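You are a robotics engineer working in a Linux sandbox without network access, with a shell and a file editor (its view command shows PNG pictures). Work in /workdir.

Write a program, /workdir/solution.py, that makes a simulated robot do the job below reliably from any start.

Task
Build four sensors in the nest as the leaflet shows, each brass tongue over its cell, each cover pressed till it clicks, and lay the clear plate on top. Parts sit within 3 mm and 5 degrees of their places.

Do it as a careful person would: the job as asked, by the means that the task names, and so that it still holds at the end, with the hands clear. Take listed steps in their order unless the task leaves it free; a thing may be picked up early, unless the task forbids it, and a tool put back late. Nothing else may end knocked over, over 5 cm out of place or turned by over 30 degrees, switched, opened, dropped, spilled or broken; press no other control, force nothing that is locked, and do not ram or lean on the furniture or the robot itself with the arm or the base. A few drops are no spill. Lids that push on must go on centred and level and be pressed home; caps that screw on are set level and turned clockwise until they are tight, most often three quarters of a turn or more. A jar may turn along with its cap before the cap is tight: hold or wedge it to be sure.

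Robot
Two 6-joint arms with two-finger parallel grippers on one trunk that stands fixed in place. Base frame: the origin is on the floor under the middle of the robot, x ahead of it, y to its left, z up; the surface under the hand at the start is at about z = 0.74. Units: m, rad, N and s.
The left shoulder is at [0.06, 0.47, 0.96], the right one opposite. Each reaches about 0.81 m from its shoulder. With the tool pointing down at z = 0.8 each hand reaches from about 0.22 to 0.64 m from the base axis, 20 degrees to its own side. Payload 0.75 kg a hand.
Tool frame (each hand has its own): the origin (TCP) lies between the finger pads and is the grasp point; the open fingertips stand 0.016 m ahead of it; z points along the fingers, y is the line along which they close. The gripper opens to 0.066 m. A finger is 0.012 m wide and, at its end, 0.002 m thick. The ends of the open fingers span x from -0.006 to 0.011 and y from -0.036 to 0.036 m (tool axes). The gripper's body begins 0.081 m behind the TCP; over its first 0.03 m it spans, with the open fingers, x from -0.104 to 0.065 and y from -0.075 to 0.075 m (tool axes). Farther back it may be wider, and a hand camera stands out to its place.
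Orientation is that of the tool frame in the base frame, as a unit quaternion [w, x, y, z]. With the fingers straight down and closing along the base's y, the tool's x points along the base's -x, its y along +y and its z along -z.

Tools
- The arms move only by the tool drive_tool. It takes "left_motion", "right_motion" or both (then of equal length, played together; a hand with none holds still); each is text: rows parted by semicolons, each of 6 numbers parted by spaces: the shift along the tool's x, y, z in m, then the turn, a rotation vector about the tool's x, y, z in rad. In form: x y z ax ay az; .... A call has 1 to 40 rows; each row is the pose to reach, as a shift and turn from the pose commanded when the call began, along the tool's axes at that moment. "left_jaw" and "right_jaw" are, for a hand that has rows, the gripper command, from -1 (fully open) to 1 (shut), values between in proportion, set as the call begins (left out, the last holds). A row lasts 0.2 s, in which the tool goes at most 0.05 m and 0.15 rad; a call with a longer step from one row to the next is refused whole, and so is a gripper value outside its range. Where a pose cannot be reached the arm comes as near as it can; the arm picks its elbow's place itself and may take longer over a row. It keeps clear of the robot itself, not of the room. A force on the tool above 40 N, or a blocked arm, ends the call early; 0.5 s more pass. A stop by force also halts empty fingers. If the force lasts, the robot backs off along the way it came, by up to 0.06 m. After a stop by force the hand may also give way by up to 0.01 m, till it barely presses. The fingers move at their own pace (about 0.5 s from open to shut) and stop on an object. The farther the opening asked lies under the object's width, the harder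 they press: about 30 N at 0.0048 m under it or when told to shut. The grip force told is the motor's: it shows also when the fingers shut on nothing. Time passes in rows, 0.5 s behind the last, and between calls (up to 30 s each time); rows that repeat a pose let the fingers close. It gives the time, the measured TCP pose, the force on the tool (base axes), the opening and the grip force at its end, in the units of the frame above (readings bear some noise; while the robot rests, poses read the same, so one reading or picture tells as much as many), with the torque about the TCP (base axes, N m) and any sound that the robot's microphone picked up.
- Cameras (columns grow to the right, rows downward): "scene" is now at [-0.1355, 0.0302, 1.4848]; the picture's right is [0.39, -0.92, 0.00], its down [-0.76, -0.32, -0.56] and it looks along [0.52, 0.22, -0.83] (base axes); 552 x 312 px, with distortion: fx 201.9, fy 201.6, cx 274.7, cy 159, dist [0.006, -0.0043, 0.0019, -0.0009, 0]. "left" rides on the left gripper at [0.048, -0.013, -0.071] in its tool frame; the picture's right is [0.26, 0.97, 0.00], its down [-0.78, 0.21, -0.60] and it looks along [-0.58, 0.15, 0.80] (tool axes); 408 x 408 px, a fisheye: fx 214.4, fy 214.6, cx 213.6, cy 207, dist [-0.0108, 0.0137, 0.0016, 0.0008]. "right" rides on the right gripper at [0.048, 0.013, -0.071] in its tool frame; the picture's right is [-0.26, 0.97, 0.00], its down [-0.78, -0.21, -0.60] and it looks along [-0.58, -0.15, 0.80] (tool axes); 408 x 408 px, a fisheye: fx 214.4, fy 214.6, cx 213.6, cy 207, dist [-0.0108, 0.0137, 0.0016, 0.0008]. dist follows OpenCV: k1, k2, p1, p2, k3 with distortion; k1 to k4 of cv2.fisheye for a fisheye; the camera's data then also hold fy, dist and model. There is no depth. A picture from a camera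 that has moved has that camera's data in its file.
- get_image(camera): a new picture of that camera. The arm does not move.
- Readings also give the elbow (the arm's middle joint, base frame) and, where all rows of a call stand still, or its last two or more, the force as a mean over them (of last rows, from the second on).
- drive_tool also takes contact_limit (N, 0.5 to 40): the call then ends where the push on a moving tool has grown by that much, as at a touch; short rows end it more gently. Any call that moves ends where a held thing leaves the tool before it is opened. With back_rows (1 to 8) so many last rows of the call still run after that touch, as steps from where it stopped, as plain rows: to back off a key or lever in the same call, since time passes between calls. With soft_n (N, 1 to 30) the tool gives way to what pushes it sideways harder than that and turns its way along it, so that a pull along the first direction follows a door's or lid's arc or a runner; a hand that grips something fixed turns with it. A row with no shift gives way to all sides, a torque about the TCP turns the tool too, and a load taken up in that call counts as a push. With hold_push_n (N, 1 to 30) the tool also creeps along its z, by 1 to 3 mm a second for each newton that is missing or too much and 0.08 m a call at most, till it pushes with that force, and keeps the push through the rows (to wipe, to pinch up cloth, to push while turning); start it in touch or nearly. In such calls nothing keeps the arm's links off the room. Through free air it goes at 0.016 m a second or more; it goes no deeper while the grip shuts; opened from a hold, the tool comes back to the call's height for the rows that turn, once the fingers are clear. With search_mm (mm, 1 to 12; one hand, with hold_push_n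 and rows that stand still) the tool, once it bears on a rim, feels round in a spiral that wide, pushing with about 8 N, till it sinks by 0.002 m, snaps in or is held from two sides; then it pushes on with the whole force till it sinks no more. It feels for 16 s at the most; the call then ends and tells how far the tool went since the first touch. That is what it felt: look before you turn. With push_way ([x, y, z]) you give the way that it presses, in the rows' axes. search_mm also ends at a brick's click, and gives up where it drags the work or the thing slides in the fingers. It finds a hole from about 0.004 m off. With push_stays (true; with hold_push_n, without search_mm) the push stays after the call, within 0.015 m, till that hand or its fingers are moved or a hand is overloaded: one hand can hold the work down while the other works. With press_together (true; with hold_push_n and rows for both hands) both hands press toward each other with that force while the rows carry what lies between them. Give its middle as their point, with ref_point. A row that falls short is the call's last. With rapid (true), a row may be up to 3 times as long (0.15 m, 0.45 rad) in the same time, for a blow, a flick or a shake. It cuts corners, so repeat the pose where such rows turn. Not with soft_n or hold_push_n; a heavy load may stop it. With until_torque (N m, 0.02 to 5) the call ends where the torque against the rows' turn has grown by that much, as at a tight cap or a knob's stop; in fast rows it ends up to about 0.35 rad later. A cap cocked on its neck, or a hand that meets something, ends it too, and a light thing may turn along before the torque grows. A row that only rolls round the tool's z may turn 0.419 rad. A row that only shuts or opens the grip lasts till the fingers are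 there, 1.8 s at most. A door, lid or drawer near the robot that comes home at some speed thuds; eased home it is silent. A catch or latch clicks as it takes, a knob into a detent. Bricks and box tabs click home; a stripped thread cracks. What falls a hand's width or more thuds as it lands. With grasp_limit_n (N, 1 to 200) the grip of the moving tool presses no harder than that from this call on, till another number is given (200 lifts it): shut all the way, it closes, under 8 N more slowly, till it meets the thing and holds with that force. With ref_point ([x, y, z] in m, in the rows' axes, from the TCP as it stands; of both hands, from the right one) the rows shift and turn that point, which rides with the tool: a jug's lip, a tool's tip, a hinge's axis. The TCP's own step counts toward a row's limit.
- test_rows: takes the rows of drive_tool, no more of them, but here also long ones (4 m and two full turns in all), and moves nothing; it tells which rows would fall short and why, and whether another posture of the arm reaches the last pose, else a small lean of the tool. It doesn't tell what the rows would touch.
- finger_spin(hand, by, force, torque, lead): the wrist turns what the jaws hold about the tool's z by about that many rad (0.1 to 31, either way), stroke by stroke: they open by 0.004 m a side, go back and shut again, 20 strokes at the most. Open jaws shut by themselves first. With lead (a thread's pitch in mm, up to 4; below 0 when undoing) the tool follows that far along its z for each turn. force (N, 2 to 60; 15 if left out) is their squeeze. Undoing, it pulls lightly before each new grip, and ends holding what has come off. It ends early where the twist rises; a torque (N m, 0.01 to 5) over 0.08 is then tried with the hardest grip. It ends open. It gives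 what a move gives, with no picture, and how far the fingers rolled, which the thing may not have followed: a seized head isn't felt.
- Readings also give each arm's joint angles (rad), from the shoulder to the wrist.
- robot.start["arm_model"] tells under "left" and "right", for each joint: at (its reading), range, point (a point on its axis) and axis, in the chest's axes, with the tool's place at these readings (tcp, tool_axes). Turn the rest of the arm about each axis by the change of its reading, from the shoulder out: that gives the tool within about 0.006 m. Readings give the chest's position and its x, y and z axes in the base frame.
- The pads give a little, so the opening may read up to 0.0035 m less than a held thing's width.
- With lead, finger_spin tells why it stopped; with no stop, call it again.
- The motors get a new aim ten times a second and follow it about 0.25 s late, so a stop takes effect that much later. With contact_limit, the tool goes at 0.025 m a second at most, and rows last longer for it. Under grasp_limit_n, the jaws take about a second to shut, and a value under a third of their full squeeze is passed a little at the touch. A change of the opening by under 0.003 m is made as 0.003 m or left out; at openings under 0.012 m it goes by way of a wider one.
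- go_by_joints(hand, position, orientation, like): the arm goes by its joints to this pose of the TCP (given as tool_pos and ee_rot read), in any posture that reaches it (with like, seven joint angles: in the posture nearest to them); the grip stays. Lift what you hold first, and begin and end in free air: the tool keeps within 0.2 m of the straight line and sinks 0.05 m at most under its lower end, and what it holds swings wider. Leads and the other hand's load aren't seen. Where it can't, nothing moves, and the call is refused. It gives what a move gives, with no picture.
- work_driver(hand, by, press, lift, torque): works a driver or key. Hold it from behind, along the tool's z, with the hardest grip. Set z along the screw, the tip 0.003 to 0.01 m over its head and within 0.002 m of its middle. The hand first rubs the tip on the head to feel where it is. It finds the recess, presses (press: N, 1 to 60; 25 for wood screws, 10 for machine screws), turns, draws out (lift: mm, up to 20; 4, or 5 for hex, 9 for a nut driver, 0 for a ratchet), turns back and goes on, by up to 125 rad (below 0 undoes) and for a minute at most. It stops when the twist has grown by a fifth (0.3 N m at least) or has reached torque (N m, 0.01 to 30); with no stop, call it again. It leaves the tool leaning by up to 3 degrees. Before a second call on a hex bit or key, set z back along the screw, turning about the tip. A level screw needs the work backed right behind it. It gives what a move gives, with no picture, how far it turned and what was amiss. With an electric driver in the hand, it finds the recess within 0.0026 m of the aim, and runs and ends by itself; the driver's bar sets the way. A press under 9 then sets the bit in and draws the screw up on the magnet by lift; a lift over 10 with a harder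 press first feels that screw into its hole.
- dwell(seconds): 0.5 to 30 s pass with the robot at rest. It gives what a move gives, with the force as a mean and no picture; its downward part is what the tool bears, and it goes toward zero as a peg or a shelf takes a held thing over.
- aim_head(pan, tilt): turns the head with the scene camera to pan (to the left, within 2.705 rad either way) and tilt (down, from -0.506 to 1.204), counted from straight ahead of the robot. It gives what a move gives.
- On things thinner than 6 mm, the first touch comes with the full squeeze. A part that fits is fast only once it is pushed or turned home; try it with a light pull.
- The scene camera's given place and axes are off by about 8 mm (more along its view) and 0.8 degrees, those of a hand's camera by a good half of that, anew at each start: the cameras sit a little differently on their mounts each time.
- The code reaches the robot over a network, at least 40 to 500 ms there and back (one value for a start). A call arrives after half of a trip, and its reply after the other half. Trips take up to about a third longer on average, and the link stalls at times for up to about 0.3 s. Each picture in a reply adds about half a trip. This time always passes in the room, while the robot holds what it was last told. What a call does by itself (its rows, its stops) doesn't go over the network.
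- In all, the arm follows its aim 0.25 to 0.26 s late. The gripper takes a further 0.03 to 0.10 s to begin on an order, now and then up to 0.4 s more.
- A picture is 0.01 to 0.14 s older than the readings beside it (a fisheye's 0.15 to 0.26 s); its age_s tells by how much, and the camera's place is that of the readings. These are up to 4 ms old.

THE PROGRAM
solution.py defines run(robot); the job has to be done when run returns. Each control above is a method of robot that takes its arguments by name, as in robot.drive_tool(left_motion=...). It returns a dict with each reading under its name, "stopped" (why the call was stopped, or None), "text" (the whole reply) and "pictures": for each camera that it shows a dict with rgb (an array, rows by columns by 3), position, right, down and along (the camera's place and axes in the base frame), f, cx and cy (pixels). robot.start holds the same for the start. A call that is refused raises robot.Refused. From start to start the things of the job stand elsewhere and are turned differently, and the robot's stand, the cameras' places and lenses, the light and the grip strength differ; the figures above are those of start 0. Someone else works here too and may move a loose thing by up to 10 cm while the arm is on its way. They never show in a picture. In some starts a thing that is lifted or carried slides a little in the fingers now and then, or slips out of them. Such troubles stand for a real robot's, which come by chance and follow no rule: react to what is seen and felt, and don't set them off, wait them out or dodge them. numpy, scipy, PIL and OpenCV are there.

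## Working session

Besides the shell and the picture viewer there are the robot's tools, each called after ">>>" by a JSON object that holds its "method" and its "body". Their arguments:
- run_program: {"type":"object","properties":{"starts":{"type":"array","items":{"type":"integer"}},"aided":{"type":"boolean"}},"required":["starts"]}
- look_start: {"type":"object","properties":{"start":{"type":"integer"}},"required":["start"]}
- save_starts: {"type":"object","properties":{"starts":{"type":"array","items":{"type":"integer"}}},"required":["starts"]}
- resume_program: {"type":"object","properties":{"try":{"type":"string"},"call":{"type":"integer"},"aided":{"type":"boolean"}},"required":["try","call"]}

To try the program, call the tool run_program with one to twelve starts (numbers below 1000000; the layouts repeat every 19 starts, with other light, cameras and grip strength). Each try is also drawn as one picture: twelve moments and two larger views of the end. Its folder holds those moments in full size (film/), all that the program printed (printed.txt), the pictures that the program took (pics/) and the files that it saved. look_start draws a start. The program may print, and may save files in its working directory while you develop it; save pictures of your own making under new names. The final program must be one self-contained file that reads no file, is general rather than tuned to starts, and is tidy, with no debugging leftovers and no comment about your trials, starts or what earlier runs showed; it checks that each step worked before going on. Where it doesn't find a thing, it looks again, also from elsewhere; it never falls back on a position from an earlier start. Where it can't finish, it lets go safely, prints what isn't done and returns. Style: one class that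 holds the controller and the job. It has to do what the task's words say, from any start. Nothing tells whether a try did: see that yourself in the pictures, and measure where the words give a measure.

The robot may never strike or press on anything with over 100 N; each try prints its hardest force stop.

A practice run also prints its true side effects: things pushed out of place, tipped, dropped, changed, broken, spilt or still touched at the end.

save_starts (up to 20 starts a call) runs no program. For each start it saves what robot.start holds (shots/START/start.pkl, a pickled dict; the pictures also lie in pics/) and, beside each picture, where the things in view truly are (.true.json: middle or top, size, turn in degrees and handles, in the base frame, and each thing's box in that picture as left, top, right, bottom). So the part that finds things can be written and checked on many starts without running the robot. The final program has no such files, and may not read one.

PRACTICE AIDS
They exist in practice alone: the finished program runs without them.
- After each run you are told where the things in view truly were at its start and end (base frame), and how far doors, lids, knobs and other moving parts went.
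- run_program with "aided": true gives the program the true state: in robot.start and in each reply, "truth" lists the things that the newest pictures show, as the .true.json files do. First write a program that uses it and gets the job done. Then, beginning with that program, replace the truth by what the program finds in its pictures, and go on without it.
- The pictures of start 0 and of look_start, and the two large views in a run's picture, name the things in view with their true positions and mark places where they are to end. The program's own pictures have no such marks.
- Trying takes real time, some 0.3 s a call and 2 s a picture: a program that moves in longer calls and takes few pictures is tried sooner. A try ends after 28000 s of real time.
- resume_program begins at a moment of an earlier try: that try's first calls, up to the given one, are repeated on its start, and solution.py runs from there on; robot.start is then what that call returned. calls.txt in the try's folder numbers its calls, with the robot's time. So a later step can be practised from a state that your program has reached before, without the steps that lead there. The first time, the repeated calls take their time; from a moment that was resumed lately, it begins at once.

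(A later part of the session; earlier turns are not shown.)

```bash
cd /workdir; sed -n 361,720p src/g_job.py
```

```text
            self.glide(arm, backed_off(T, 14 * MM))
        self.home_in(arm, backed_off(T, 8 * MM), PADS, (1.0,))
        if not self.home_in(arm, T, PADS, (0.7, 0.5, 0.5, 0.5)):
            self.set_gap(arm, width + 2 * MM)
            if norm(self.tool(arm)[:3, 3] - T[:3, 3]) > 6 * MM:
                self.glide(arm, backed_off(T, 0.02))
                raise Mishap("the fingers were held up")
        self.set_gap(arm, 0.0)

    def pull_nest(self):
        """Draws the nest a little nearer, by one pin, if a pocket is hard to reach; tells whether it did."""
        now = hardship(self.arms, [self.nest.T], 2 * MM)[0]
        if now < HANDY or self.pulls >= MOST_PULLS:
            return False
        if self.nest_home is None or norm(self.nest.T[:3, 3] - self.nest_home[:3, 3]) > 0.06:
            self.nest_home = self.nest.T
        shifts = grid((0.04, 4 * MM), (0.06, 6 * MM), (0, 1)) - (0.04, 0, 0)
        goals = [pose(shift) @ self.nest_home for shift in shifts]
        costs = hardship(self.arms, goals, 8 * MM) + 5 * norm(shifts) + 20 * (norm(shifts) > LEEWAY)
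        goal = goals[costs.argmin()]
        if costs.min() > now:
            return False
        self.pulls += 1
        pins = np.array([[-PIN_X, 0, 0], [PIN_X, 0, 0]])
        ways = (apply(goal, pins) - apply(self.nest.T, pins)) * (1, 1, 0)
        pin, way = max(zip(pins, ways), key=lambda pair: norm(pair[1]))
        options = self.options("pin", self.nest.T @ pose(pin), False)
        options = [o for o in options if strain(o.arm, pose(way) @ o.T) < 2 and self.has_room(o.T, 0.03, self.obstacles())]
        if not options:
            return False
        arm, grip = options[0].arm, options[0].grip
        self.travel(arm, self.aloft(arm, options[0].T), 0.03)
        self.track_nest(self.look(arm), 8 * MM)
        T, self.nest_lost = self.nest.T @ pose(pin) @ grip.T, True
        self.glide(arm, backed_off(T, 14 * MM))
        self.close_on(arm, T, grip.width)
        lead = np.zeros(3)
        for _ in range(6):
            self.glide(arm, drawn_in(arm, pose(way + lead) @ T), 3 * MM)
            short = (T[:3, 3] + way - self.tool(arm)[:3, 3]) * (1, 1, 0)
            if norm(short) < 4 * MM or norm(lead) > 0.04:
                break
            lead += 0.8 * short
        self.glide(arm, self.tool(arm))
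        self.set_gap(arm, 0.03)
        self.lift(arm, 0.035, 8 * MM)
        self.seek_nest()
        return True

    def shove(self, kind):
        """Pushes a part of this kind that lies where no grip can take it; tells whether it did."""
        stuck = [part for part in self.loose if part.kind == kind
                 and not any(self.roomy(self.options(kind, part.T, True), kind, part.T, part, OPEN_NARROW))]
        plan = next(filter(None, map(self.plan_shove, stuck)), None) if self.shoves < MOST_SHOVES else None
        if plan is None:
            return False
        arm, part, before = plan.arm, plan.part, plan.part.T
        self.shoves += 1
        self.travel(arm, self.aloft(arm, plan.T), WIDEST)
        self.relocate([self.look(arm)], part, 16 * MM)
        T = drawn_in(arm, pose(part.T[:3, 3] - before[:3, 3]) @ plan.T)
        self.set_gap(arm, 0.0)
        self.glide(arm, raised(T, 18 * MM))
        self.home_in(arm, T, TIP[None], (1.0, 0.7, 0.5))
        self.glide(arm, drawn_in(arm, pose(plan.way) @ tool_pose(arm, arm.goal)), 3 * MM)
        self.glide(arm, drawn_in(arm, pose(UP * 0.025 - 0.2 * plan.way) @ tool_pose(arm, arm.goal)))
        self.forget(part)
        self.seek(kind, plan.after[:3, 3])
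        return True

    def pick(self, plan):
        """Takes a loose part as planned."""
        arm, part, grip = plan.arm, plan.part, plan.grip
        part.T = plan.source
        self.attempts.append(Record(arm=arm, T=plan.T, place=part.T[:3, 3]))
        self.travel(arm, drawn_in(arm, backed_off(plan.T, 0.02) @ pose((0, 0, -0.035))), grip.width + plan.opening)
        views = [self.look(arm)]
        self.relocate(views, part, 16 * MM)
        if strain(arm, part.T @ grip.T) == np.inf or norm(change(plan.source, part.T) * (1, 1, 1, 0.05, 0.05, 0.05)) > 8 * MM:
            raise Mishap(f"the {part.kind} needs another grip")
        self.glide(arm, backed_off(part.T @ grip.T, 14 * MM))
        views.append(self.look(arm))
        self.relocate(views, part, 4 * MM)
        self.close_on(arm, part.T @ grip.T, grip.width)
        slip = change(grip.T, inverse(part.T) @ self.tool(arm)) * (1, 0, 1, 0, 1, 0)
        held = grip.held if self.gap(arm) < 0.83 * grip.width else grip.T
        part.grip, part.rough, part.width, arm.held = inverse(changed(held, slip)), grip.rough, grip.width, part
        self.forget(part)
        if not self.holds(arm):
            self.release(arm)
            self.lose(part, part.T[:3, 3], f"the grip on a {part.kind} missed")
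        self.vacate(part)
        part.moves, part.misfit, part.studied, self.snapped = part.moves + 1, False, -2, False
        self.lift(arm, 0.02, 6 * MM)
        if not self.holds(arm):
            raise Mishap(f"the {part.kind} slipped")

    def release(self, arm):
        """Opens the fingers as far as there is room and draws them clear."""
        part, arm.held = arm.held, None
        part.T = self.tool(arm) @ part.grip
        roomy = self.has_room(raised(self.tool(arm), 2.5 * MM), part.width + OPEN_WIDE + 3 * MM, self.obstacles())
        self.loose.append(part)
        self.set_gap(arm, part.width + (OPEN_WIDE if roomy else OPEN_NARROW))
        self.lift(arm, 16 * MM)
        self.glide(arm, drawn_in(arm, raised(self.tool(arm), 8 * MM) @ pose((0, 0, -0.015))), gap=WIDEST)

    def lay_down(self, arm, T):
        """Lays the held part on the mat."""
        part = arm.held
        self.travel(arm, drawn_in(arm, raised(T @ inverse(part.grip), 0.02)))
        with suppress(Mishap):
            self.track_held(self.look(arm))
        self.glide(arm, drawn_in(arm, raised(T @ inverse(part.grip), -2.5 * MM)), step=4 * MM)
        self.release(arm)
        part.T = flat(*part.T[:2, 3], self.mat_height, yaw_of(part.T))

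    def put_aside(self, arm):
        """Lays the held part on the nearest free place on the mat, or else back where it was."""
        part = arm.held
        poses, margin = self.free_places(part.kind)
        tools, obstacles = poses @ inverse(part.grip), self.obstacles()
        cost = strain(arm, tools) + 0.02 / margin + 5 * norm(tools[:, :3, 3] - self.nest.T[:3, 3])
        self.lay_down(arm, next((poses[k] for k in np.argsort(cost)[:100] if cost[k] < np.inf
                                 and self.has_room(raised(tools[k], 3 * MM), part.width + 2 * OPEN_WIDE, obstacles)), part.T))

    def turn_over(self, part):
        """Lets a cell topple onto its other face from a steep grip; from a cramped place it is only laid aside."""
        starts = list(self.roomy(self.options("cell", part.T, True), "cell", part.T, part, OPEN_NARROW))
        places, margin = self.free_places("cell")
        places, obstacles = places[margin > 0.6 * margin.max()][::5], self.obstacles(but=part)
        ways = [(start, raised(np.eye(4), height) @ places @ toppled(start.grip), start.cost + 100 * height)
                for start in starts if abs(start.grip.T[2, 0]) > 0.6 for height in (0.018, 0.026, 0.034)]
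        ways = [(cost + extra, start, T) for start, tools, extra in ways for cost, T in zip(strain(start.arm, tools), tools) if cost < 9]
        _, start, T = next((way for way in sorted(ways, key=lambda way: way[0]) if self.has_room(way[2], 0.04, obstacles)),
                           (0, next(iter(starts), None), None))
        if start is None:
            raise CannotFinish("an upside-down cell can't be taken")
        self.pick(Record(part=part, arm=start.arm, grip=start.grip, source=part.T, T=start.T, opening=OPEN_NARROW))
        if T is None:
            return self.put_aside(start.arm)
        self.travel(start.arm, T)
        self.release(start.arm)
        self.forget(part)
        return self.seek("cell", part.T[:3, 3])

    def sight_seat(self, arm, pocket, radius):
        """Measures the held part and its seat in one picture; gives the seat's pose."""
        view, part = self.look(arm), arm.held
        self.track_held(view)
        self.track_nest(view, radius)
        if part.kind not in ("shell", "plate"):
            self.track_shell(view, pocket, 0.3 * MM)
        seat = self.seat(part.kind, pocket)
        if not reachable(arm, raised(seat @ inverse(part.grip), SEATS[part.kind].entry)):
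            raise Mishap(f"the {part.kind}'s seat is out of this grip's reach")
        return seat

    def insert(self, arm, pocket):
        """Lowers the held part into its seat; when it lands on a guide, it is lifted and tried again."""
        part, fits = arm.held, SEATS[arm.held.kind]
        self.travel(arm, self.aloft(arm, self.seat(part.kind, pocket) @ inverse(part.grip)))
        seat = self.sight_seat(arm, pocket, 8 * MM)
        self.glide(arm, drawn_in(arm, raised(seat @ inverse(part.grip), fits.entry + 10 * MM)))
        seat = self.sight_seat(arm, pocket, 3 * MM)
        for attempt in range(MOST_LANDINGS):
            goal, ends = seat @ inverse(part.grip), apply(part.grip, ENDS[part.kind])
            if attempt or norm(change(tool_pose(arm, arm.goal), goal)[3:5]) > 0.025:
                self.glide(arm, drawn_in(arm, raised(goal, fits.entry + 9 * MM)))
            perch = self.perch(arm, goal)
            if self.home_in(arm, raised(goal, max(fits.entry + 2.5 * MM, perch + 1.5 * MM)), ends):
                self.land(arm, raised(goal, max(perch - 2 * MM, 0)), ends)
                seat = self.sight_seat(arm, pocket, 2 * MM)
                miss = misplacement(part.kind, seat, self.tool(arm) @ part.grip)
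                if self.may_let_go(part.kind, miss, perch, attempt):
                    if part.kind == "plate":
                        self.lift(arm, -miss[:, 2].min() - 0.5 * MM, 2 * MM)
                    return
            elif attempt >= 2:
                break
            self.lift(arm, 11 * MM)
        self.missing += [(kind, seat[:3, 3]) for kind in KINDS if self.count(kind) > (kind == part.kind)]
        if part.kind != "plate":
            self.reopen(pocket)
        raise Mishap(f"the {part.kind} does not go in")

    def reopen(self, pocket):
        """Counts all that sits in a pocket as loose again, so that it is checked anew and put right if need be."""
        for kind in self.sensors[pocket]:
            self.note_loose(kind, self.seat(kind, pocket))
            self.loose[-1].face_up = True
        self.sensors[pocket] = {}

    def perch(self, arm, T):
        """How far above a tool pose the fingers may come to rest on the nest or on what sits in it."""
        fingers, around = finger_shape(round(arm.held.width, 3)), moved(self.assembly(), self.nest.T)
        heights = np.arange(0, 6 * MM, 0.5 * MM)
        return next((h for h in heights if distance_between(fingers, raised(T, h), around) > 0.6 * MM), heights[-1])

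    def may_let_go(self, kind, miss, perch, attempt):
        """Whether a part that misses its seat by so much is between its guides or will drop between them."""
        fits, high = SEATS[kind], miss[:, 2].mean()
        if kind == "plate":
            return miss[:, 2].max() < fits.entry - 4 * MM
        allowed = 0.7 + 0.03 * attempt + 0.6 * max(1 - high / (0.55 * fits.entry), 0)
        return high < max(1.3 * fits.entry, perch + 1.5 * MM) + 0.15 * MM * attempt and np.abs(miss[:, :2]).max() < allowed * fits.play

    def measure_laid(self, views, part, pocket):
        """Fits a part that lies in or near its seat; gives how high and how far aside it lies, against the limits."""
        kind, fits, before = part.kind, SEATS[part.kind], self.nest.T
        self.track_nest(views[-1], 4 * MM)
        for view in views[:-1]:
            view.T = self.nest.T @ inverse(before) @ view.T
        seat, shape, others = self.seat(kind, pocket), SHAPES[kind], self.obstacles(but=part).solids
        cov, starts = spread(3 * MM, 3 * MM, 0.1, 0.1), [seat @ tilt for tilt in SLIGHT_TILTS]
        found = fit(views, shape, seat, cov, (4, 3, 2, 2), others=others, slack=0.2 * MM)
        other = best_of(fit(views, shape, T, cov, (4, 3, 2, 2), others=others, slack=0.2 * MM)
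                        for T in search(views[-1], shape, starts, grid(*[(9 * MM, 1.5 * MM)] * 2, (3 * MM, 3 * MM)), 1.0, others=others))
        found = other if other.score > found.score + 0.03 else found
        part.T, miss = found.T, misplacement(kind, seat, found.T)
        found.excess = max(miss[:, 2].max() / min(0.6 * fits.entry, 3.5 * MM), np.abs(miss[:, :2]).max() / (fits.play + 1.1 * MM))
        found.seen = found.score > KINDS[kind].sure * 0.55
        return found

    def confirm(self, arm, part, pocket, views):
        """Checks that a part sits in its seat, from more sides if one picture leaves doubt."""
        more = self.look_at(arm, self.seat(part.kind, pocket)[:3, 3], CLOSE_VIEWS)
        while True:
            found = self.measure_laid(views, part, pocket) if views else Record(seen=False)
            part.face_up = part.face_up or found.seen and any(shows_print(view, found.T) for view in views)
            beyond_doubt = found.seen and part.face_up and found.excess < 0.85 and len(views) > (part.kind in ("cell", "module"))
            if beyond_doubt or (view := next(more, None)) is None:
                break
            views.append(view)
        if not found.seen:
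            self.lose(part, self.seat(part.kind, pocket)[:3, 3], f"the {part.kind} is not in its seat")
        if found.excess > 1 or not part.face_up or part.kind == "cover" and not self.press_cover(pocket, part):
            part.misfit, part.overturned, part.studied = True, not part.face_up, len(self.attempts)
            raise Mishap(f"the {part.kind} does not sit right")
        self.forget(part)
        if part.kind == "shell":
            within = inverse(self.nest.T) @ part.T
            self.sensors[pocket]["shell"] = flat(*within[:2, 3], 0, yaw_of(within))
            self.track_shell(views[-1], pocket, 1 * MM)
        else:
            self.sensors[pocket][part.kind] = COVER_HOME if part.kind == "cover" else SEATS[part.kind].T

    def press_cover(self, pocket, part):
        """Presses the middle of a cover with the shut fingers, ever harder, until it clicks."""
        for _ in range(2):
            if self.snapped:
                break
            top, obstacles = apply(self.seat("cover", pocket), UP * 12 * MM), self.obstacles(but=part)
            ways = sorted(((strain(arm, T) + cost + 0.5 * arm.parked, arm, T) for arm in self.arms
                           for T, cost in pressing_poses(arm, top)), key=lambda way: way[0])
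            _, arm, T = next((way for way in ways if way[0] < np.inf and self.has_room(way[2], 0.0, obstacles)), ways[0])
            self.travel(arm, drawn_in(arm, raised(T, 0.025)), 0.0)
            before = self.nest.T
            self.track_nest(self.look(arm), 4 * MM)
            T = self.nest.T @ inverse(before) @ T
            self.glide(arm, raised(T, 10 * MM))
            self.home_in(arm, raised(T, 4 * MM), PADS, (1.0, 0.6))
            self.lift(arm, -5 * MM)
            rest, give = joints_for(arm, arm.command), -jacobian(arm, self.joints(arm), TIP)[2] / STIFFNESS
            for force in PRESSES:
                if not self.snapped:
                    self.send(arm, [within_reach(rest + give * force)] * 3)
            self.send(arm, [rest] * 2)
            self.lift(arm, 0.03, 8 * MM)
        return self.snapped

    # ------------------------------------------------------------ the job

    def steps_left(self):
        """The leaflet's steps that are still to do, each as a kind of part and the pockets that lack it."""
        steps = [(kind, [pocket for pocket in pockets if kind not in self.sensors[pocket]]) for kind, pockets in STEPS]
        return [(kind, lacking) for kind, lacking in steps if lacking]

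    def install(self, kind, pockets):
        """Brings one part of this kind home in one of these pockets, or a stage nearer."""
        for part in self.loose:
            if part.overturned:
                return self.turn_over(part)
            for pocket in pockets:
                seat = self.seat(kind, pocket)
                if part.kind == kind and not part.misfit and norm(part.T[:3, 3] - seat[:3, 3]) < 6 * MM:
                    return self.confirm(self.nearest_arm(seat[:3, 3]), part, pocket, [])
        if kind != "plate" and self.pull_nest():
            return None
        plan = self.plan(kind, pockets)
        if (plan is None or plan.opening == OPEN_TIGHT and len(self.tries_at(plan.part.T[:3, 3])) > 1) and self.shove(kind):
            return None
        if plan is None:
            return self.seek_everywhere()
        if slope_of(plan.part.T) > LEANING and plan.part.studied < len(self.attempts):
            self.forget(plan.part)
            return self.seek(kind, plan.part.T[:3, 3])
        self.pick(plan)
        if plan.relay is not None:
            if plan.part.moves > MOST_MOVES:
                raise CannotFinish(f"no grip brings the {kind} to its place")
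            return self.lay_down(plan.arm, plan.relay)
        self.insert(plan.arm, plan.pocket)
        self.release(plan.arm)
        return self.confirm(plan.arm, plan.part, plan.pocket, [self.look(plan.arm)])

    def free_hands(self):
        """Brings both arms under control again and empties them."""
        for arm in self.arms:
            if arm.adrift:
                self.regain(arm)
            if arm.held is not None and self.gap(arm) < 0.5 * arm.held.width:
                self.missing.append((arm.held.kind, self.tool(arm)[:3, 3]))
                arm.held = None
        if self.nest_lost:
            self.seek_nest()
        for arm in self.arms:
            if arm.held is not None:
                self.put_aside(arm)

    def work(self):
        for _ in range(MOST_SETBACKS):
            try:
                while steps := self.steps_left():
                    self.free_hands()
                    self.seek_missing()
                    self.install(*steps[0])
                return
            except (Mishap, ValueError, self.robot.Refused) as mishap:
                print(f"Setback: {mishap}.")
        raise CannotFinish("too much went wrong")

    def withdraw(self):
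        """Lays down what is held and takes both hands clear of the work."""
        self.nest_lost = False
        for _ in range(3):
            with suppress(Mishap, self.robot.Refused):
                self.free_hands()
                for arm in self.arms:
                    if not arm.parked:
                        self.park(arm)
                return

    def run(self):
        try:
            self.take_stock(self.get_bearings())
            self.work()
        except (CannotFinish, Mishap, self.robot.Refused) as reason:
            print(f"Stopping: {reason}.")
        self.withdraw()
        left = [f"{kind} in pocket {pocket + 1}" if kind != "plate" else kind for kind, pockets in self.steps_left() for pocket in pockets]
        print("Not done: " + ", ".join(left) + "." if left else "Four sensors are built and the plate lies on top.")


def run(robot):
    SensorBuilder(robot).run()
```

```bash
cd /workdir; cat src/f_ctl.py
```

```text
# ---------------------------------------------------------------- the controller and the job

STEPS = ([("shell", (0, 1, 2, 3))] + [(kind, pockets) for pockets in ((0,), (1, 2, 3)) for kind in ("cell", "module", "cover")]
         + [("plate", (0,))])
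RELAY_COST = 4.0
PADS = TIP + np.array([[0, -0.02, 0], [0, 0.02, 0]])
PRESSES = (8, 14, 18, 21, 24, 27, 30, 33, 36)
MOST_SETBACKS, MOST_SURVEYS, MOST_MOVES, MOST_LANDINGS, MOST_PULLS, MOST_SHOVES = 40, 6, 12, 12, 6, 8
MOST_LAG, LEEWAY, FOOTING, HANDY = 6 * MM, 37 * MM, 40 * MM, 2.0
NEST_SURE, LEANING = 0.3, 0.15
NUDGES = np.array([[0, 0, 7], [4, 0, 4], [-4, 0, 4], [0, 4, 4], [0, -4, 4]]) * MM
TURNABOUT = np.array([0.002, 0.001, 0.001, 0.004, 0.004, 0.004])


class Mishap(Exception):
    """A step went wrong in a way that can be made good."""


class CannotFinish(Exception):
    """The job can't be carried on."""


class SensorBuilder:
    """Drives both arms, keeps track of the things on the bench and does the job."""

    def __init__(self, robot):
        self.robot, self.reading = robot, robot.start
        self.arms = [self.new_arm("left", -1), self.new_arm("right", 1)]
        self.nest, self.mat_height, self.far_edge = None, MAT_HEIGHT, 0.68
        self.loose, self.sensors = [], [{} for _ in POCKETS]
        self.missing, self.attempts, self.surveys, self.pulls, self.shoves = [], [], 0, 0, 0
        self.nest_lost = self.snapped = False
        self.mat = self.taken = self.nest_home = None
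        self.posts = np.zeros(MAP.shape[:2], bool)

    def new_arm(self, name, side):
        arm = Record(name=name, side=side, shoulder=np.array([0.06, -0.47 * side, 0.96]), offset=np.zeros(6),
                     command=None, goal=None, way=np.zeros(6), adrift=False, held=None, parked=True)
        picture = self.reading["pictures"][name]
        axes = Rotation.from_matrix(np.c_[picture["right"], picture["down"], picture["along"]]).as_matrix()
        arm.mount = inverse(self.read_pose(arm)) @ pose(picture["position"], axes)
        return arm

    # ------------------------------------------------------------ moving

    def read_pose(self, arm):
        w, x, y, z = self.reading[arm.name + "_ee_rot"]
        return pose(self.reading[arm.name + "_tool_pos"], Rotation.from_quat([x, y, z, w]).as_matrix())

    def gap(self, arm):
        return self.reading[arm.name + "_finger_gap"]

    def joints(self, arm):
        return joints_for(arm, self.read_pose(arm)) + arm.offset

    def tool(self, arm):
        return tool_pose(arm, self.joints(arm))

    def anchor(self, arm, T):
        """Goes to a pose given outright, so that the pose from which rows count is known."""
        x, y, z, w = Rotation.from_matrix(T[:3, :3]).as_quat()
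        self.reading = self.robot.go_by_joints(
            hand=arm.name, position=T[:3, 3].tolist(), orientation=[float(w), float(x), float(y), float(z)],
            like=np.insert(joints_for(arm, T), 2, 0).tolist())
        arm.command, arm.goal, arm.adrift = T, self.joints(arm), False

    def regain(self, arm):
        """Backs off upward after a stop and anchors the arm anew."""
        self.lift(arm, 0.06, 0.01)
        try:
            self.anchor(arm, arm.command)
        except self.robot.Refused:
            self.lift(arm, 0.06, 0.01)
            self.anchor(arm, PARKED[arm.name])

    def send(self, arm, aims, gap=None):
        """Plays joint aims as rows."""
        rows, last = [], arm.command
        for aim in aims:
            start = joints_for(arm, last)
            step = change(last, tool_pose(arm, aim))
            count = int(max(norm(step[:3]) / 0.04, np.abs(aim - start).sum() / 0.2, norm(step[3:]) / 0.125)) + 1
            rows += [tool_pose(arm, start + (aim - start) * (k + 1) / count) for k in range(count)]
            last = rows[-1]
        for first in range(0, len(rows), 40):
            batch = rows[first:first + 40]
            order = {arm.name + "_motion": "; ".join(" ".join(f"{v:.6f}" for v in change(arm.command, T)) for T in batch)}
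            if gap is not None:
                order[arm.name + "_jaw"] = float(np.clip(1 - 2 * gap / WIDEST, -1, 1))
            self.reading = self.robot.drive_tool(**order)
            arm.command = batch[-1]
            self.snapped |= "snap" in (self.reading.get("heard") or "")
            if trouble := self.reading["stopped"] or next((key for key in self.reading if "out of reach" in key), None):
                arm.command, arm.goal, arm.adrift = self.read_pose(arm), self.joints(arm), True
                raise Mishap(trouble.split(";")[0])

    def follow(self, arm, path, gap=None):
        """Follows joint angles, leading each joint by as much as its load and friction hold it back."""
        aims = []
        for q in path:
            arm.way, arm.goal = np.clip(arm.way + (q - arm.goal) / TURNABOUT, -1, 1), q
            sag, friction = droop(arm, q)
            aims.append(within_reach(q - arm.offset - sag + friction * arm.way))
        self.send(arm, aims + aims[-1:], gap)

    def glide(self, arm, T, step=8 * MM, gap=None):
        """Moves the tool in a straight line to a pose."""
        start = tool_pose(arm, arm.goal)
        way = change(start, T)
        count = int(max(norm(way[:3]) / step, norm(way[3:]) / 0.08)) + 1
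        self.follow(arm, [joints_for(arm, changed(start, way * (k + 1) / count)) for k in range(count)], gap)

    def lift(self, arm, height, step=4 * MM, gap=None):
        self.glide(arm, drawn_in(arm, raised(tool_pose(arm, arm.goal), height)), step, gap)

    def set_gap(self, arm, gap):
        self.send(arm, [joints_for(arm, arm.command)] * 4, gap)

    @staticmethod
    def way_down(arm, drop, points, shifts, axes, step):
        """Poses that lower the tool while the wrist alone, which sticks least, shifts these points of it sideways."""
        rows = np.vstack([axes.T[:2] @ jacobian(arm, arm.goal, point)[:3, 3:] for point in points])
        wrist = np.linalg.solve(rows.T @ rows + np.eye(3) * 1e-4, rows.T @ shifts[:, :2].ravel())
        start = tool_pose(arm, arm.goal + np.r_[0, 0, 0, wrist])
        drop += (apply(start, points) - apply(tool_pose(arm, arm.goal), points)).mean(0) @ axes[:, 2]
        return [pose(-axes[:, 2] * depth) @ start for depth in np.linspace(0, drop, int(abs(drop) / step) + 2)[1:]]

    def home_in(self, arm, T, points, gains=(1.0, 0.7, 0.5, 0.5, 0.5, 0.5)):
        """Comes down onto a pose in ever shorter steps, which average out the tremor; false if it is held up."""
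        axes = approach_axes(T)
        for k, gain in enumerate(gains):
            miss = (apply(self.tool(arm), points) - apply(T, points)) @ axes
            above = miss[:, 2].mean()
            if k >= 2 and abs(above) < 1.2 * MM and norm(miss[:, :2]).max() < 1.0 * MM:
                break
            if (apply(self.tool(arm), points) - apply(tool_pose(arm, arm.goal), points)).mean(0) @ axes[:, 2] > MOST_LAG:
                return False
            drop = min(0.55 * above + 1 * MM, above) * (abs(above) > 1.2 * MM)
            self.follow(arm, [joints_for(arm, S) for S in self.way_down(arm, drop, points, -gain * miss, axes, 1.5 * MM)])
        return True

    def land(self, arm, T, points):
        """Comes down the last bit, slanting inward, since an arm that bears on something slides outward."""
        miss = apply(self.tool(arm), points) - apply(T, points)
        path = self.way_down(arm, min(miss[:, 2].mean() + 1 * MM, 10 * MM), points, -0.3 * miss, np.eye(3), 0.7 * MM)
        inward = unit((arm.shoulder - T[:3, 3]) * (1, 1, 0))
        slants = [0.28 * max(4 * MM - S[2, 3] + path[-1][2, 3], 0) for S in path]
        self.follow(arm, [joints_for(arm, pose(inward * slant) @ S) for slant, S in zip(slants, path)])

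    def aloft(self, arm, T):
        """The pose, raised over all that stands on the bench and kept off the leaflet behind it."""
        points = OPEN_GRIPPER.at if arm.held is None else np.vstack(
            [OPEN_GRIPPER.at, apply(arm.held.grip, SHAPES[arm.held.kind].at)])
        points = apply(T, points)
        rise = max(self.mat_height + NEST_HEIGHT + PIN_HEIGHT + 0.018 - points[:, 2].min(), 0)
        back = max((points[:, 0] - 0.4 * (points[:, 2] + rise - self.mat_height)).max() - self.far_edge, 0)
        return drawn_in(arm, pose((-back, 0, rise)) @ T)

    def travel(self, arm, T, gap=None):
        """Goes up, across and down to a pose, with the other arm out of the way."""
        for other in self.arms:
            if other is not arm and not other.parked:
                self.park(other)
        arm.parked = False
        here, there = tool_pose(arm, arm.goal), self.aloft(arm, T)
        start, end = joints_for(arm, self.aloft(arm, here)), joints_for(arm, there)
        if norm(tool_pose(arm, start)[:3, 3] - here[:3, 3]) > 4 * MM:
            self.glide(arm, tool_pose(arm, start), step=0.02)
        count = int(np.abs(end - start).max() / 0.1) + 1
        across = [tool_pose(arm, start + (end - start) * (k + 1) / count) for k in range(count)]
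        self.follow(arm, [joints_for(arm, self.aloft(arm, S)) for S in across], gap)
        if norm(self.tool(arm)[:3, 3] - there[:3, 3]) > 9 * MM:
            self.anchor(arm, arm.command)
        if norm(there[:3, 3] - T[:3, 3]) > 1 * MM:
            self.glide(arm, T, step=0.015)

    def park(self, arm):
        arm.parked = True
        self.travel(arm, PARKED[arm.name])
        arm.parked = True

    # ------------------------------------------------------------ looking

    def look(self, arm):
        view = make_view(self.robot.get_image(camera=arm.name)["pictures"][arm.name])
        view.arm, view.q, view.gap = arm, self.joints(arm) - arm.offset, self.gap(arm)
        return self.placed(view)

    @staticmethod
    def placed(view):
        """Gives a view its camera's pose and its gripper's mask, by the arm's present calibration."""
        arm = view.arm
        view.T = arm.mount
        view.between = view.lit & ~silhouette(view, BODY_IN_VIEW.solids, 3)
        view.free = view.between & ~silhouette(view, finger_shape(view.gap).solids, 3)
        view.T, view.blurred = tool_pose(arm, view.q + arm.offset) @ arm.mount, {}
        return view

    def viewpoint(self, arm, point, distance, twist, lean=0.0):
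        """A tool pose well above the bench from which the camera sees the point clear of the fingers."""
        outward = np.arctan2(*(point - arm.shoulder)[1::-1])
        for tilt in np.arange(lean, 1.0, 0.05):
            aimed = flat(*point, outward) @ about(1, -tilt) @ about(2, twist) @ about(1, 0.15) @ DOWN
            for away in np.arange(distance, 0.4, 0.01):
                T = aimed @ pose(-arm.mount[:3, 3] - away * CLEAR_SIGHT)
                if apply(T, OPEN_GRIPPER.at)[:, 2].min() > self.mat_height + 0.1:
                    break
            if reachable(arm, T, 0.012):
                return T
        return None

    def look_at(self, arm, point, stations):
        """Pictures of a point from those stations (distance, twist, lean) that the arm can reach."""
        for station in stations:
            if (T := self.viewpoint(arm, point, *station)) is not None:
                self.travel(arm, self.aloft(arm, T), WIDEST if arm.held is None else None)
                yield self.look(arm)

    def nearest_arm(self, point):
        return min(self.arms, key=lambda arm: norm(point - arm.shoulder) + 0.03 * arm.parked)

    def survey(self, arm):
        """Pictures of this arm's half of the bench; each new survey is taken from other places."""
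        views, aside = [], (0, 1, -1)[self.surveys % 3]
        for x, y, twist, lean in SURVEY:
            point = np.array([x - 0.02 * aside, -arm.side * (y + 0.05 * aside), self.mat_height])
            outward = np.arctan2(*(point - arm.shoulder)[1::-1])
            views += self.look_at(arm, point, [(0.225, arm.side * (twist + 0.4 * aside) - outward, lean)])
        return views

    # ------------------------------------------------------------ calibrating

    def calibrate_mount(self, arm, views):
        """Finds where the camera sits on the gripper from the fingers' outlines."""
        plain = [Record(**{**vars(view), "T": arm.mount, "free": view.lit, "blurred": {}}) for view in views]
        fingers, cov = finger_shape(views[0].gap), spread(6 * MM, 6 * MM, 0.006, 0.006)
        shifts = grid((12 * MM, 1.5 * MM), (12 * MM, 1.5 * MM), (9 * MM, 3 * MM))
        found = best_of(fit(plain, fingers, T, cov, (5, 4, 3, 2, 2), np.eye(4))
                        for view in plain[:3] for T in search(view, fingers, [np.eye(4)], shifts, keep=2))
        arm.mount = arm.seen_mount = inverse(found.T) @ arm.mount
        arm.mount_cov = found.cov * len(views) + spread(0.1 * MM, 0.1 * MM, 0.001, 0.001)
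        return found.score

    def spot_nest(self, view, cov):
        """Finds the nest anywhere in a view, starting from pairs of its red arrows."""
        height = self.mat_height + NEST_HEIGHT
        arrows, guesses = red_marks(view, height), []
        known = [apply(pocket, ARROW_MIDDLE) for pocket in POCKETS]
        for k, a in enumerate(arrows):
            for b in arrows[:k]:
                for c, d in ((0, 1), (1, 0), (0, 2), (2, 0), (0, 3), (1, 2)):
                    if abs(norm(b - a) / norm(known[d] - known[c]) - 1) < 0.16:
                        yaw = np.arctan2(*(b - a)[1::-1]) - np.arctan2(*(known[d] - known[c])[1::-1])
                        guesses.append(flat(*(a + b) / 2, yaw) @ pose(-(known[c] + known[d]) / 2))
        guesses.sort(key=lambda T: -sum(min(norm(apply(T, known) - a)) < 0.02 for a in arrows))
        return best_of(fit([view], SHAPES["nest"], T, cov, (14, 10, 8, 6, 4, 3, 2, 2)) for T in guesses[:6])

    def calibrate_joints(self, sightings):
        """Finds the joints' offsets, the cameras' mounts and the nest's pose that best explain the sightings."""
        first = levelled(self.nest.T)

        def unpack(x):
            for k, arm in enumerate(self.arms):
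                arm.offset = x[12 * k:12 * k + 6]
                arm.mount = inverse(changed(np.eye(4), x[12 * k + 6:12 * k + 12])) @ arm.seen_mount
            self.nest.T = first @ flat(*x[24:])

        def misfit(x):
            unpack(x)
            terms = [[(self.nest.T[2, 3] - NEST_HEIGHT - MAT_HEIGHT) / 0.01]]
            for k, arm in enumerate(self.arms):
                terms += [arm.offset / 0.04, whiten(arm.mount_cov) @ x[12 * k + 6:12 * k + 12]]
            for view, seen, weight in sightings:
                camera = tool_pose(view.arm, view.q + view.arm.offset) @ view.arm.mount
                terms.append(weight @ change(camera @ seen, self.nest.T))
            return np.concatenate(terms)

        result = least_squares(misfit, np.zeros(28), loss="soft_l1", f_scale=2.0, x_scale=0.01)
        unpack(result.x)
        self.mat_height = self.nest.T[2, 3] - NEST_HEIGHT
        return np.sqrt(np.mean(result.fun[25:] ** 2))

    def sight_nest(self, views):
        """The views that show the nest well, each with the nest's pose in its camera's axes and a weight."""
        sightings = []
        for view in views:
            found = self.spot_nest(self.placed(view), spread(0.03, 0.02, 0.08, 0.15))
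            if found.score > 0.33 and found.amount > 150:
                weight = whiten(4 * found.cov + spread(0.6 * MM, 0.6 * MM, 0.003, 0.003))
                self.nest = self.nest or Record(T=found.T)
                sightings.append((view, inverse(view.T) @ nearest_half_turn(found.T, self.nest.T), weight))
        return sightings

    def get_bearings(self):
        """Surveys the bench, finds the nest and calibrates both arms on it; gives the pictures taken."""
        for arm in self.arms:
            self.anchor(arm, PARKED[arm.name])
        while self.surveys < 3:
            views, self.nest, fingers_seen = [], None, True
            for arm in self.arms:
                own = self.survey(arm)
                fingers_seen &= self.calibrate_mount(arm, own) > 0.35
                views += own
            self.surveys += 1
            sightings = self.sight_nest(views)
            if sightings and fingers_seen:
                near = [view for arm in self.arms[::-1] for view in self.look_at(arm, self.nest.T[:3, 3], CALIBRATION_VIEWS)]
                sightings += self.sight_nest(near)
                fewest = min(sum(view.arm is arm for view, _, _ in sightings) for arm in self.arms)
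                if fewest >= 3 and self.calibrate_joints(sightings) < 1.8:
                    return [self.placed(view) for view in views + near]
        raise CannotFinish("the nest was not found")
```

```bash
cd /workdir; cat src/c_vis.py; cat dev/seekeval.py; ls tmp/seek_*.pkl | wc -l
```

```text
# ---------------------------------------------------------------- fitting shapes to pictures
# A view is a hand camera's picture with the camera's pose T, the picture's colour gradients and a
# mask (free) of the pixels that the gripper itself doesn't cover.

CONTRAST = np.array([[1 / 3, 1 / 3, 1 / 3], [1.5, -1.5, 0], [0.75, 0.75, -1.5]], np.float32)


def make_view(picture):
    view = Record(rgb=picture["rgb"], focal=np.array([picture["f"], picture["fy"]]),
                  centre=np.array([picture["cx"], picture["cy"]]), bend=np.array(picture["dist"]), T=np.eye(4))
    smooth = cv2.GaussianBlur(view.rgb.astype(np.float32), (0, 0), 0.6)
    view.slopes = [cv2.Sobel(smooth, cv2.CV_32F, 1 - k, k, scale=1 / 8) for k in (0, 1)]
    rows, columns = np.indices(view.rgb.shape[:2])
    view.lit = np.hypot(columns - view.centre[0], rows - view.centre[1]) < 1.11 * view.focal[0]
    view.free, view.blurred, view.colours = view.lit, {}, colour_classes(view.rgb)
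    return view


def to_pixels(view, points):
    """Where points given in the camera's axes show in its fisheye picture."""
    radius = np.maximum(norm(points[..., :2]), 1e-12)
    angle = np.arctan2(radius, points[..., 2])
    scale = angle * np.polyval([*view.bend[::-1], 1], angle ** 2) / radius
    return points[..., :2] * scale[..., None] * view.focal + view.centre


def project(view, points):
    return to_pixels(view, apply(inverse(view.T), points))


def on_plane(view, pixels, z):
    """Where the rays through these pixels meet the level plane at height z."""
    way = (np.asarray(pixels, float) - view.centre) / view.focal
    angle = bent = norm(way)
    for _ in range(8):
        angle = bent / np.polyval([*view.bend[::-1], 1], np.minimum(angle, 1.2) ** 2)
    rays = np.concatenate([unit(way) * np.sin(angle)[..., None], np.cos(angle)[..., None]], -1) @ view.T[:3, :3].T
    return view.T[:3, 3] + rays * ((z - view.T[2, 3]) / np.minimum(rays[..., 2:], -0.02))


def sample(image, pixels, how=cv2.INTER_LINEAR):
    pixels = np.asarray(pixels, np.float32)
    grid = pixels.reshape(-1, pixels.shape[-2], 2)
    return cv2.remap(image, grid, None, how).reshape(pixels.shape[:-1] + image.shape[2:])


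def is_free(view, pixels):
    return sample(view.free.astype(np.uint8), pixels, cv2.INTER_NEAREST) > 0


def silhouette(view, solids, margin):
    """The mask of the pixels that these solids cover, widened by some pixels."""
    mask = np.zeros(view.free.shape, np.uint8)
    for solid in solids:
        points = apply(inverse(view.T), solid.corners)
        hull = cv2.convexHull((points[:, :2] / np.maximum(points[:, 2:], 2 * MM)).astype(np.float32))[:, 0]
        rays = unit(ring(hull, 1.0))
        outline = rays[:, None] + (np.roll(rays, -1, 0) - rays)[:, None] * np.linspace(0, 1, 12)[:, None]
        cv2.fillPoly(mask, [np.round(to_pixels(view, outline.reshape(-1, 3))).astype(np.int32)], 1)
    return cv2.dilate(mask, cv2.getStructuringElement(cv2.MORPH_ELLIPSE, (2 * margin + 1,) * 2)) > 0


def hidden(points, eye, solids):
    """Which points the solids hide from the eye."""
    covered = np.zeros(len(points), bool)
    distance, way = norm(eye - points), unit(eye - points)
    for solid in solids:
        middle = solid.corners.mean(0)
        near = np.flatnonzero(way @ unit(eye - middle) > np.sqrt(max(
            1 - (norm(solid.corners - middle).max() / norm(eye - middle)) ** 2, 0)) - 1e-4)
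        height = points[near] @ solid.planes[:, :3].T + solid.planes[:, 3] + 0.05 * MM
        rate = way[near] @ solid.planes[:, :3].T
        meets = -height / np.where(np.abs(rate) < 1e-9, 1e-9, rate)
        enters = np.where(rate < 0, meets, 0).max(1, initial=0)
        leaves = np.minimum(np.where(rate >= 0, meets, 9).min(1), distance[near])
        covered[near] |= leaves - enters > 0.4 * MM
    return covered


def edges_in_view(view, shape, T, others=()):
    """The indices and weights of the shape's edge points that should show."""
    eye = apply(inverse(T), view.T[:3, 3])
    first, second = (((eye - shape.at) * face).sum(1) > 0 for face in (shape.face, shape.other))
    weight = np.where(first != second, shape.rim, (first & second) * shape.crease)
    i = np.flatnonzero(weight > 0)
    i = i[is_free(view, project(view, apply(T, shape.at[i])))]
    i = i[~hidden(shape.at[i], eye, shape.solids)]
    i = i[~hidden(apply(T, shape.at[i]), view.T[:3, 3], others)]
    return i, weight[i]


def edge_pixels(view, shape, T, i):
    """Each edge point's pixel, outward normal there, length in pixels, and how its pixel moves with it."""
    seen = inverse(view.T) @ T
    points = apply(seen, shape.at[i])
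    pixels = to_pixels(view, points)
    rate = (to_pixels(view, points[:, None] + 1e-5 * seen[:3, :3].T) - pixels[:, None]) * 1e5
    along, outward = (np.einsum("ni,nij->nj", way[i], rate) for way in (shape.way, shape.out))
    normal = unit(along)[:, ::-1] * (-1, 1)
    normal *= np.where((normal * outward).sum(1) < 0, -1, 1)[:, None]
    return pixels, normal, norm(along) * shape.length[i], rate


def edge_strength(slopes, pixels, normal, tint, how):
    """How strong an edge across the normal each pixel shows, and how well it runs the right way."""
    right, down = (sample(slope, pixels, how) for slope in slopes)
    across = right * normal[..., :1] + down * normal[..., 1:]
    size, askew = norm(across @ CONTRAST.T), norm((down * normal[..., :1] - right * normal[..., 1:]) @ CONTRAST.T)
    strength = np.where(tint.any(-1), np.maximum((across * tint).sum(-1), 0), size)
    return strength, size ** 2 / (size ** 2 + 2 * askew ** 2 + 1e-6)


def match_edges(view, shape, T, i, reach):
    """How far along its normal each point finds its edge, how clear that is, and how the pose moves it."""
    pixels, normal, length, rate = edge_pixels(view, shape, T, i)
    steps = np.arange(-reach - 0.5, reach + 0.75, 0.5)
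    strength, aligned = edge_strength(view.slopes, pixels[:, None] + steps[:, None] * normal[:, None],
                                      normal[:, None], shape.tint[i, None], cv2.INTER_CUBIC)
    before, here, after = strength[:, :-2], strength[:, 1:-1], strength[:, 2:]
    clear = here / (here + 6) * aligned[:, 1:-1] * (here >= before) * (here > after) * (here > 1.5)
    best = np.arange(len(i)), (clear * np.exp(-(steps[1:-1] / reach) ** 2)).argmax(1)
    curve = np.minimum(before[best] - 2 * here[best] + after[best], -1e-6)
    offset = steps[best[1] + 1] + 0.25 * np.clip((before[best] - after[best]) / curve, -1, 1)
    pull = np.einsum("nij,nj->ni", rate, normal)
    return offset, clear[best], np.minimum(length, 4) / 3, np.c_[pull, np.cross(shape.at[i], pull)]


def spread(shift, lift, tilt, yaw):
    """The covariance of a pose with these deviations along and about its level and upright axes."""
    return np.diag(np.array([shift, shift, lift, tilt, tilt, yaw]) ** 2)


def fit(views, shape, T, cov, reaches=(4, 3, 2, 2), expected=None, others=(), slack=0.0):
    """Refines the pose T, expected with covariance cov; each camera may be off by slack."""
    expected, prior, size = T if expected is None else expected, np.linalg.inv(cov), 6 + 3 * len(views)
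    for turn, reach in enumerate(reaches):
        if turn in (0, 2):
            shown = [edges_in_view(view, shape, T, others) for view in views]
            if sum(len(i) for i, _ in shown) < 8:
                return Record(T=T, cov=cov, score=0.0, amount=0.0)
            shifts = np.zeros(size - 6)
        rows = []
        for k, (view, (i, weight)) in enumerate(zip(views, shown)):
            if len(i):
                own = slice(3 * k, 3 * k + 3)
                offset, clear, share, rate = match_edges(view, shape, T @ pose(shifts[own]), i, reach)
                extra = np.zeros((len(i), size - 6))
                extra[:, own] = rate[:, :3]
                rows.append(np.c_[offset, clear, share * weight, rate, extra])
        offset, clear, weight, *_ = (table := np.vstack(rows)).T
        J, step = table[:, 3:], np.zeros(size)
        hold = np.eye(size) / max(slack, 1e-7) ** 2
        hold[:6, :6] = prior
        for k in range(5):
            trust = weight * clear / (1 + ((offset - J @ step) / max(0.5, reach / (1.5 + k))) ** 2) ** 2
            trust = trust / max(0.5, reach / 4) ** 2
            system = J.T @ (J * trust[:, None]) + hold
            step = np.linalg.solve(system, J.T @ (trust * offset) - hold @ np.r_[change(expected, T), shifts])
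        T, shifts = changed(T, step[:6]), shifts + step[6:]
    score = (weight * clear * np.exp(-(offset - J @ step) ** 2 / 0.8)).sum() / weight.sum()
    return Record(T=T, cov=np.linalg.inv(system)[:6, :6], score=score, amount=weight.sum())


def grid(*axes):
    """All combinations of (half range, step) along some axes."""
    ticks = [np.arange(-round(half / step), round(half / step) + 1) * step for half, step in axes]
    return np.stack(np.meshgrid(*ticks), -1).reshape(-1, len(axes))


def sweep(view, shape, T, shifts, blur, others=()):
    """The edge strength under the shape's outline for each of these shifts (in base axes) of its pose."""
    i, weight = edges_in_view(view, shape, T, others)
    if len(i) < 8:
        return np.zeros(len(shifts))
    if blur not in view.blurred:
        view.blurred[blur] = [cv2.GaussianBlur(s * view.free[..., None], (0, 0), blur) * (1 + blur) for s in view.slopes]
    _, normal, length, _ = edge_pixels(view, shape, T, i)
    total = np.cumsum(weight * np.minimum(length, 4))
    pick = np.searchsorted(total, (np.arange(100) + 0.5) / 100 * total[-1])
    pixels = project(view, apply(T, shape.at[i[pick]]) + shifts[:, None])
    strength, aligned = edge_strength(view.blurred[blur], pixels, normal[pick], shape.tint[i[pick]], cv2.INTER_LINEAR)
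    return (strength / (strength + 10) * aligned).mean(1)


def search(view, shape, poses, shifts, blur=1.5, keep=3, others=()):
    """The few best, clearly different, among all these poses with all these shifts."""
    scores = np.array([sweep(view, shape, T, shifts, blur, others) for T in poses])
    marks, found, outlines = shape.at[::max(1, len(shape.at) // 12)], [], []
    for k in np.argsort(-scores.ravel())[:200]:
        T = pose(shifts[k % len(shifts)]) @ poses[k // len(shifts)]
        outline = project(view, apply(T, marks))
        if all(norm(outline - other).mean() > 2.5 * blur for other in outlines):
            found.append(T)
            outlines.append(outline)
            if len(found) == keep:
                break
    return found


def best_of(fits):
    return max(fits, key=lambda result: result.score, default=Record(score=0.0, amount=0.0))

import sys; sys.path.insert(0,'/workdir/dev')
from rp import *
MID={'shell':(0,.0205,.012),'module':(-.0075,0,.004),'cell':(0,0,.0025),'cover':(0,0,.006),'plate':(0,0,.017)}
def data():
    D=[e for f in sorted(glob.glob('/workdir/tmp/seek_*.pkl')) for e in pickle.load(open(f,'rb'))]
    b=builder('025_start42')
    for e in D:
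        vars(b).update(pickle.loads(e.state)); yield b,e
def label(b,e):
    known=[apply(T,MID[e.kind]) for T in [p.T for p in b.loose if p.kind==e.kind]+[b.seat(e.kind,k) for k,x in enumerate(b.sensors) if e.kind in x]]
    tr={tuple(np.round(t['centre'],2)):t for t in e.truth}.values()
    return [t for t in tr if all(norm((p-t['centre'])[:2])>.016 for p in known)]
def good(e,T,tr):
    for t in tr:
        dy=(yaw_of(T)/DEG-t['yaw']+90)%180-90
        if norm((apply(T,MID[e.kind])-t['centre'])[:2])<.017 and (e.kind=='cell' or abs(dy)<14): return abs(slope_of(T)/DEG-min(t['tilt'],180-t['tilt']))
    return None
def sunk(b,kind,T,obs):
    return next((h for h in range(0,16) if distance_between(SHAPES[kind],raised(T,h*MM),obs)>-1*MM),16)
if __name__=='__main__':
  for b,e in data():
    tr=label(b,e); obs=b.obstacles(); rows=[]
    for nm,s,T in sorted(e.C,key=lambda c:-c[1]):
        if s<.7*KINDS[e.kind].sure: break
        if any(norm(T[:3,3]-r[2][:3,3])<.004 and abs(slope_of(T)-slope_of(r[2]))<.1 for r in rows): continue
        g=good(e,T,tr); rows.append((nm,s,T,g,sunk(b,e.kind,T,obs)))
        if len(rows)>=4: break
    if e.kind!='cell' and (len(rows)==1 and rows[0][3] is not None and rows[0][3]<8 and rows[0][4]<3): continue
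    if e.kind==sys.argv[1] or sys.argv[1]=='big' and e.kind!='cell': print(e.run[2]+e.run[9:],e.call,e.kind,[t['tilt'] for t in tr],' | '.join('%s %.2f %s s%d'%(nm,s,'XX' if g is None else 'ok%d'%g,k) for nm,s,T,g,k in rows))
4
```

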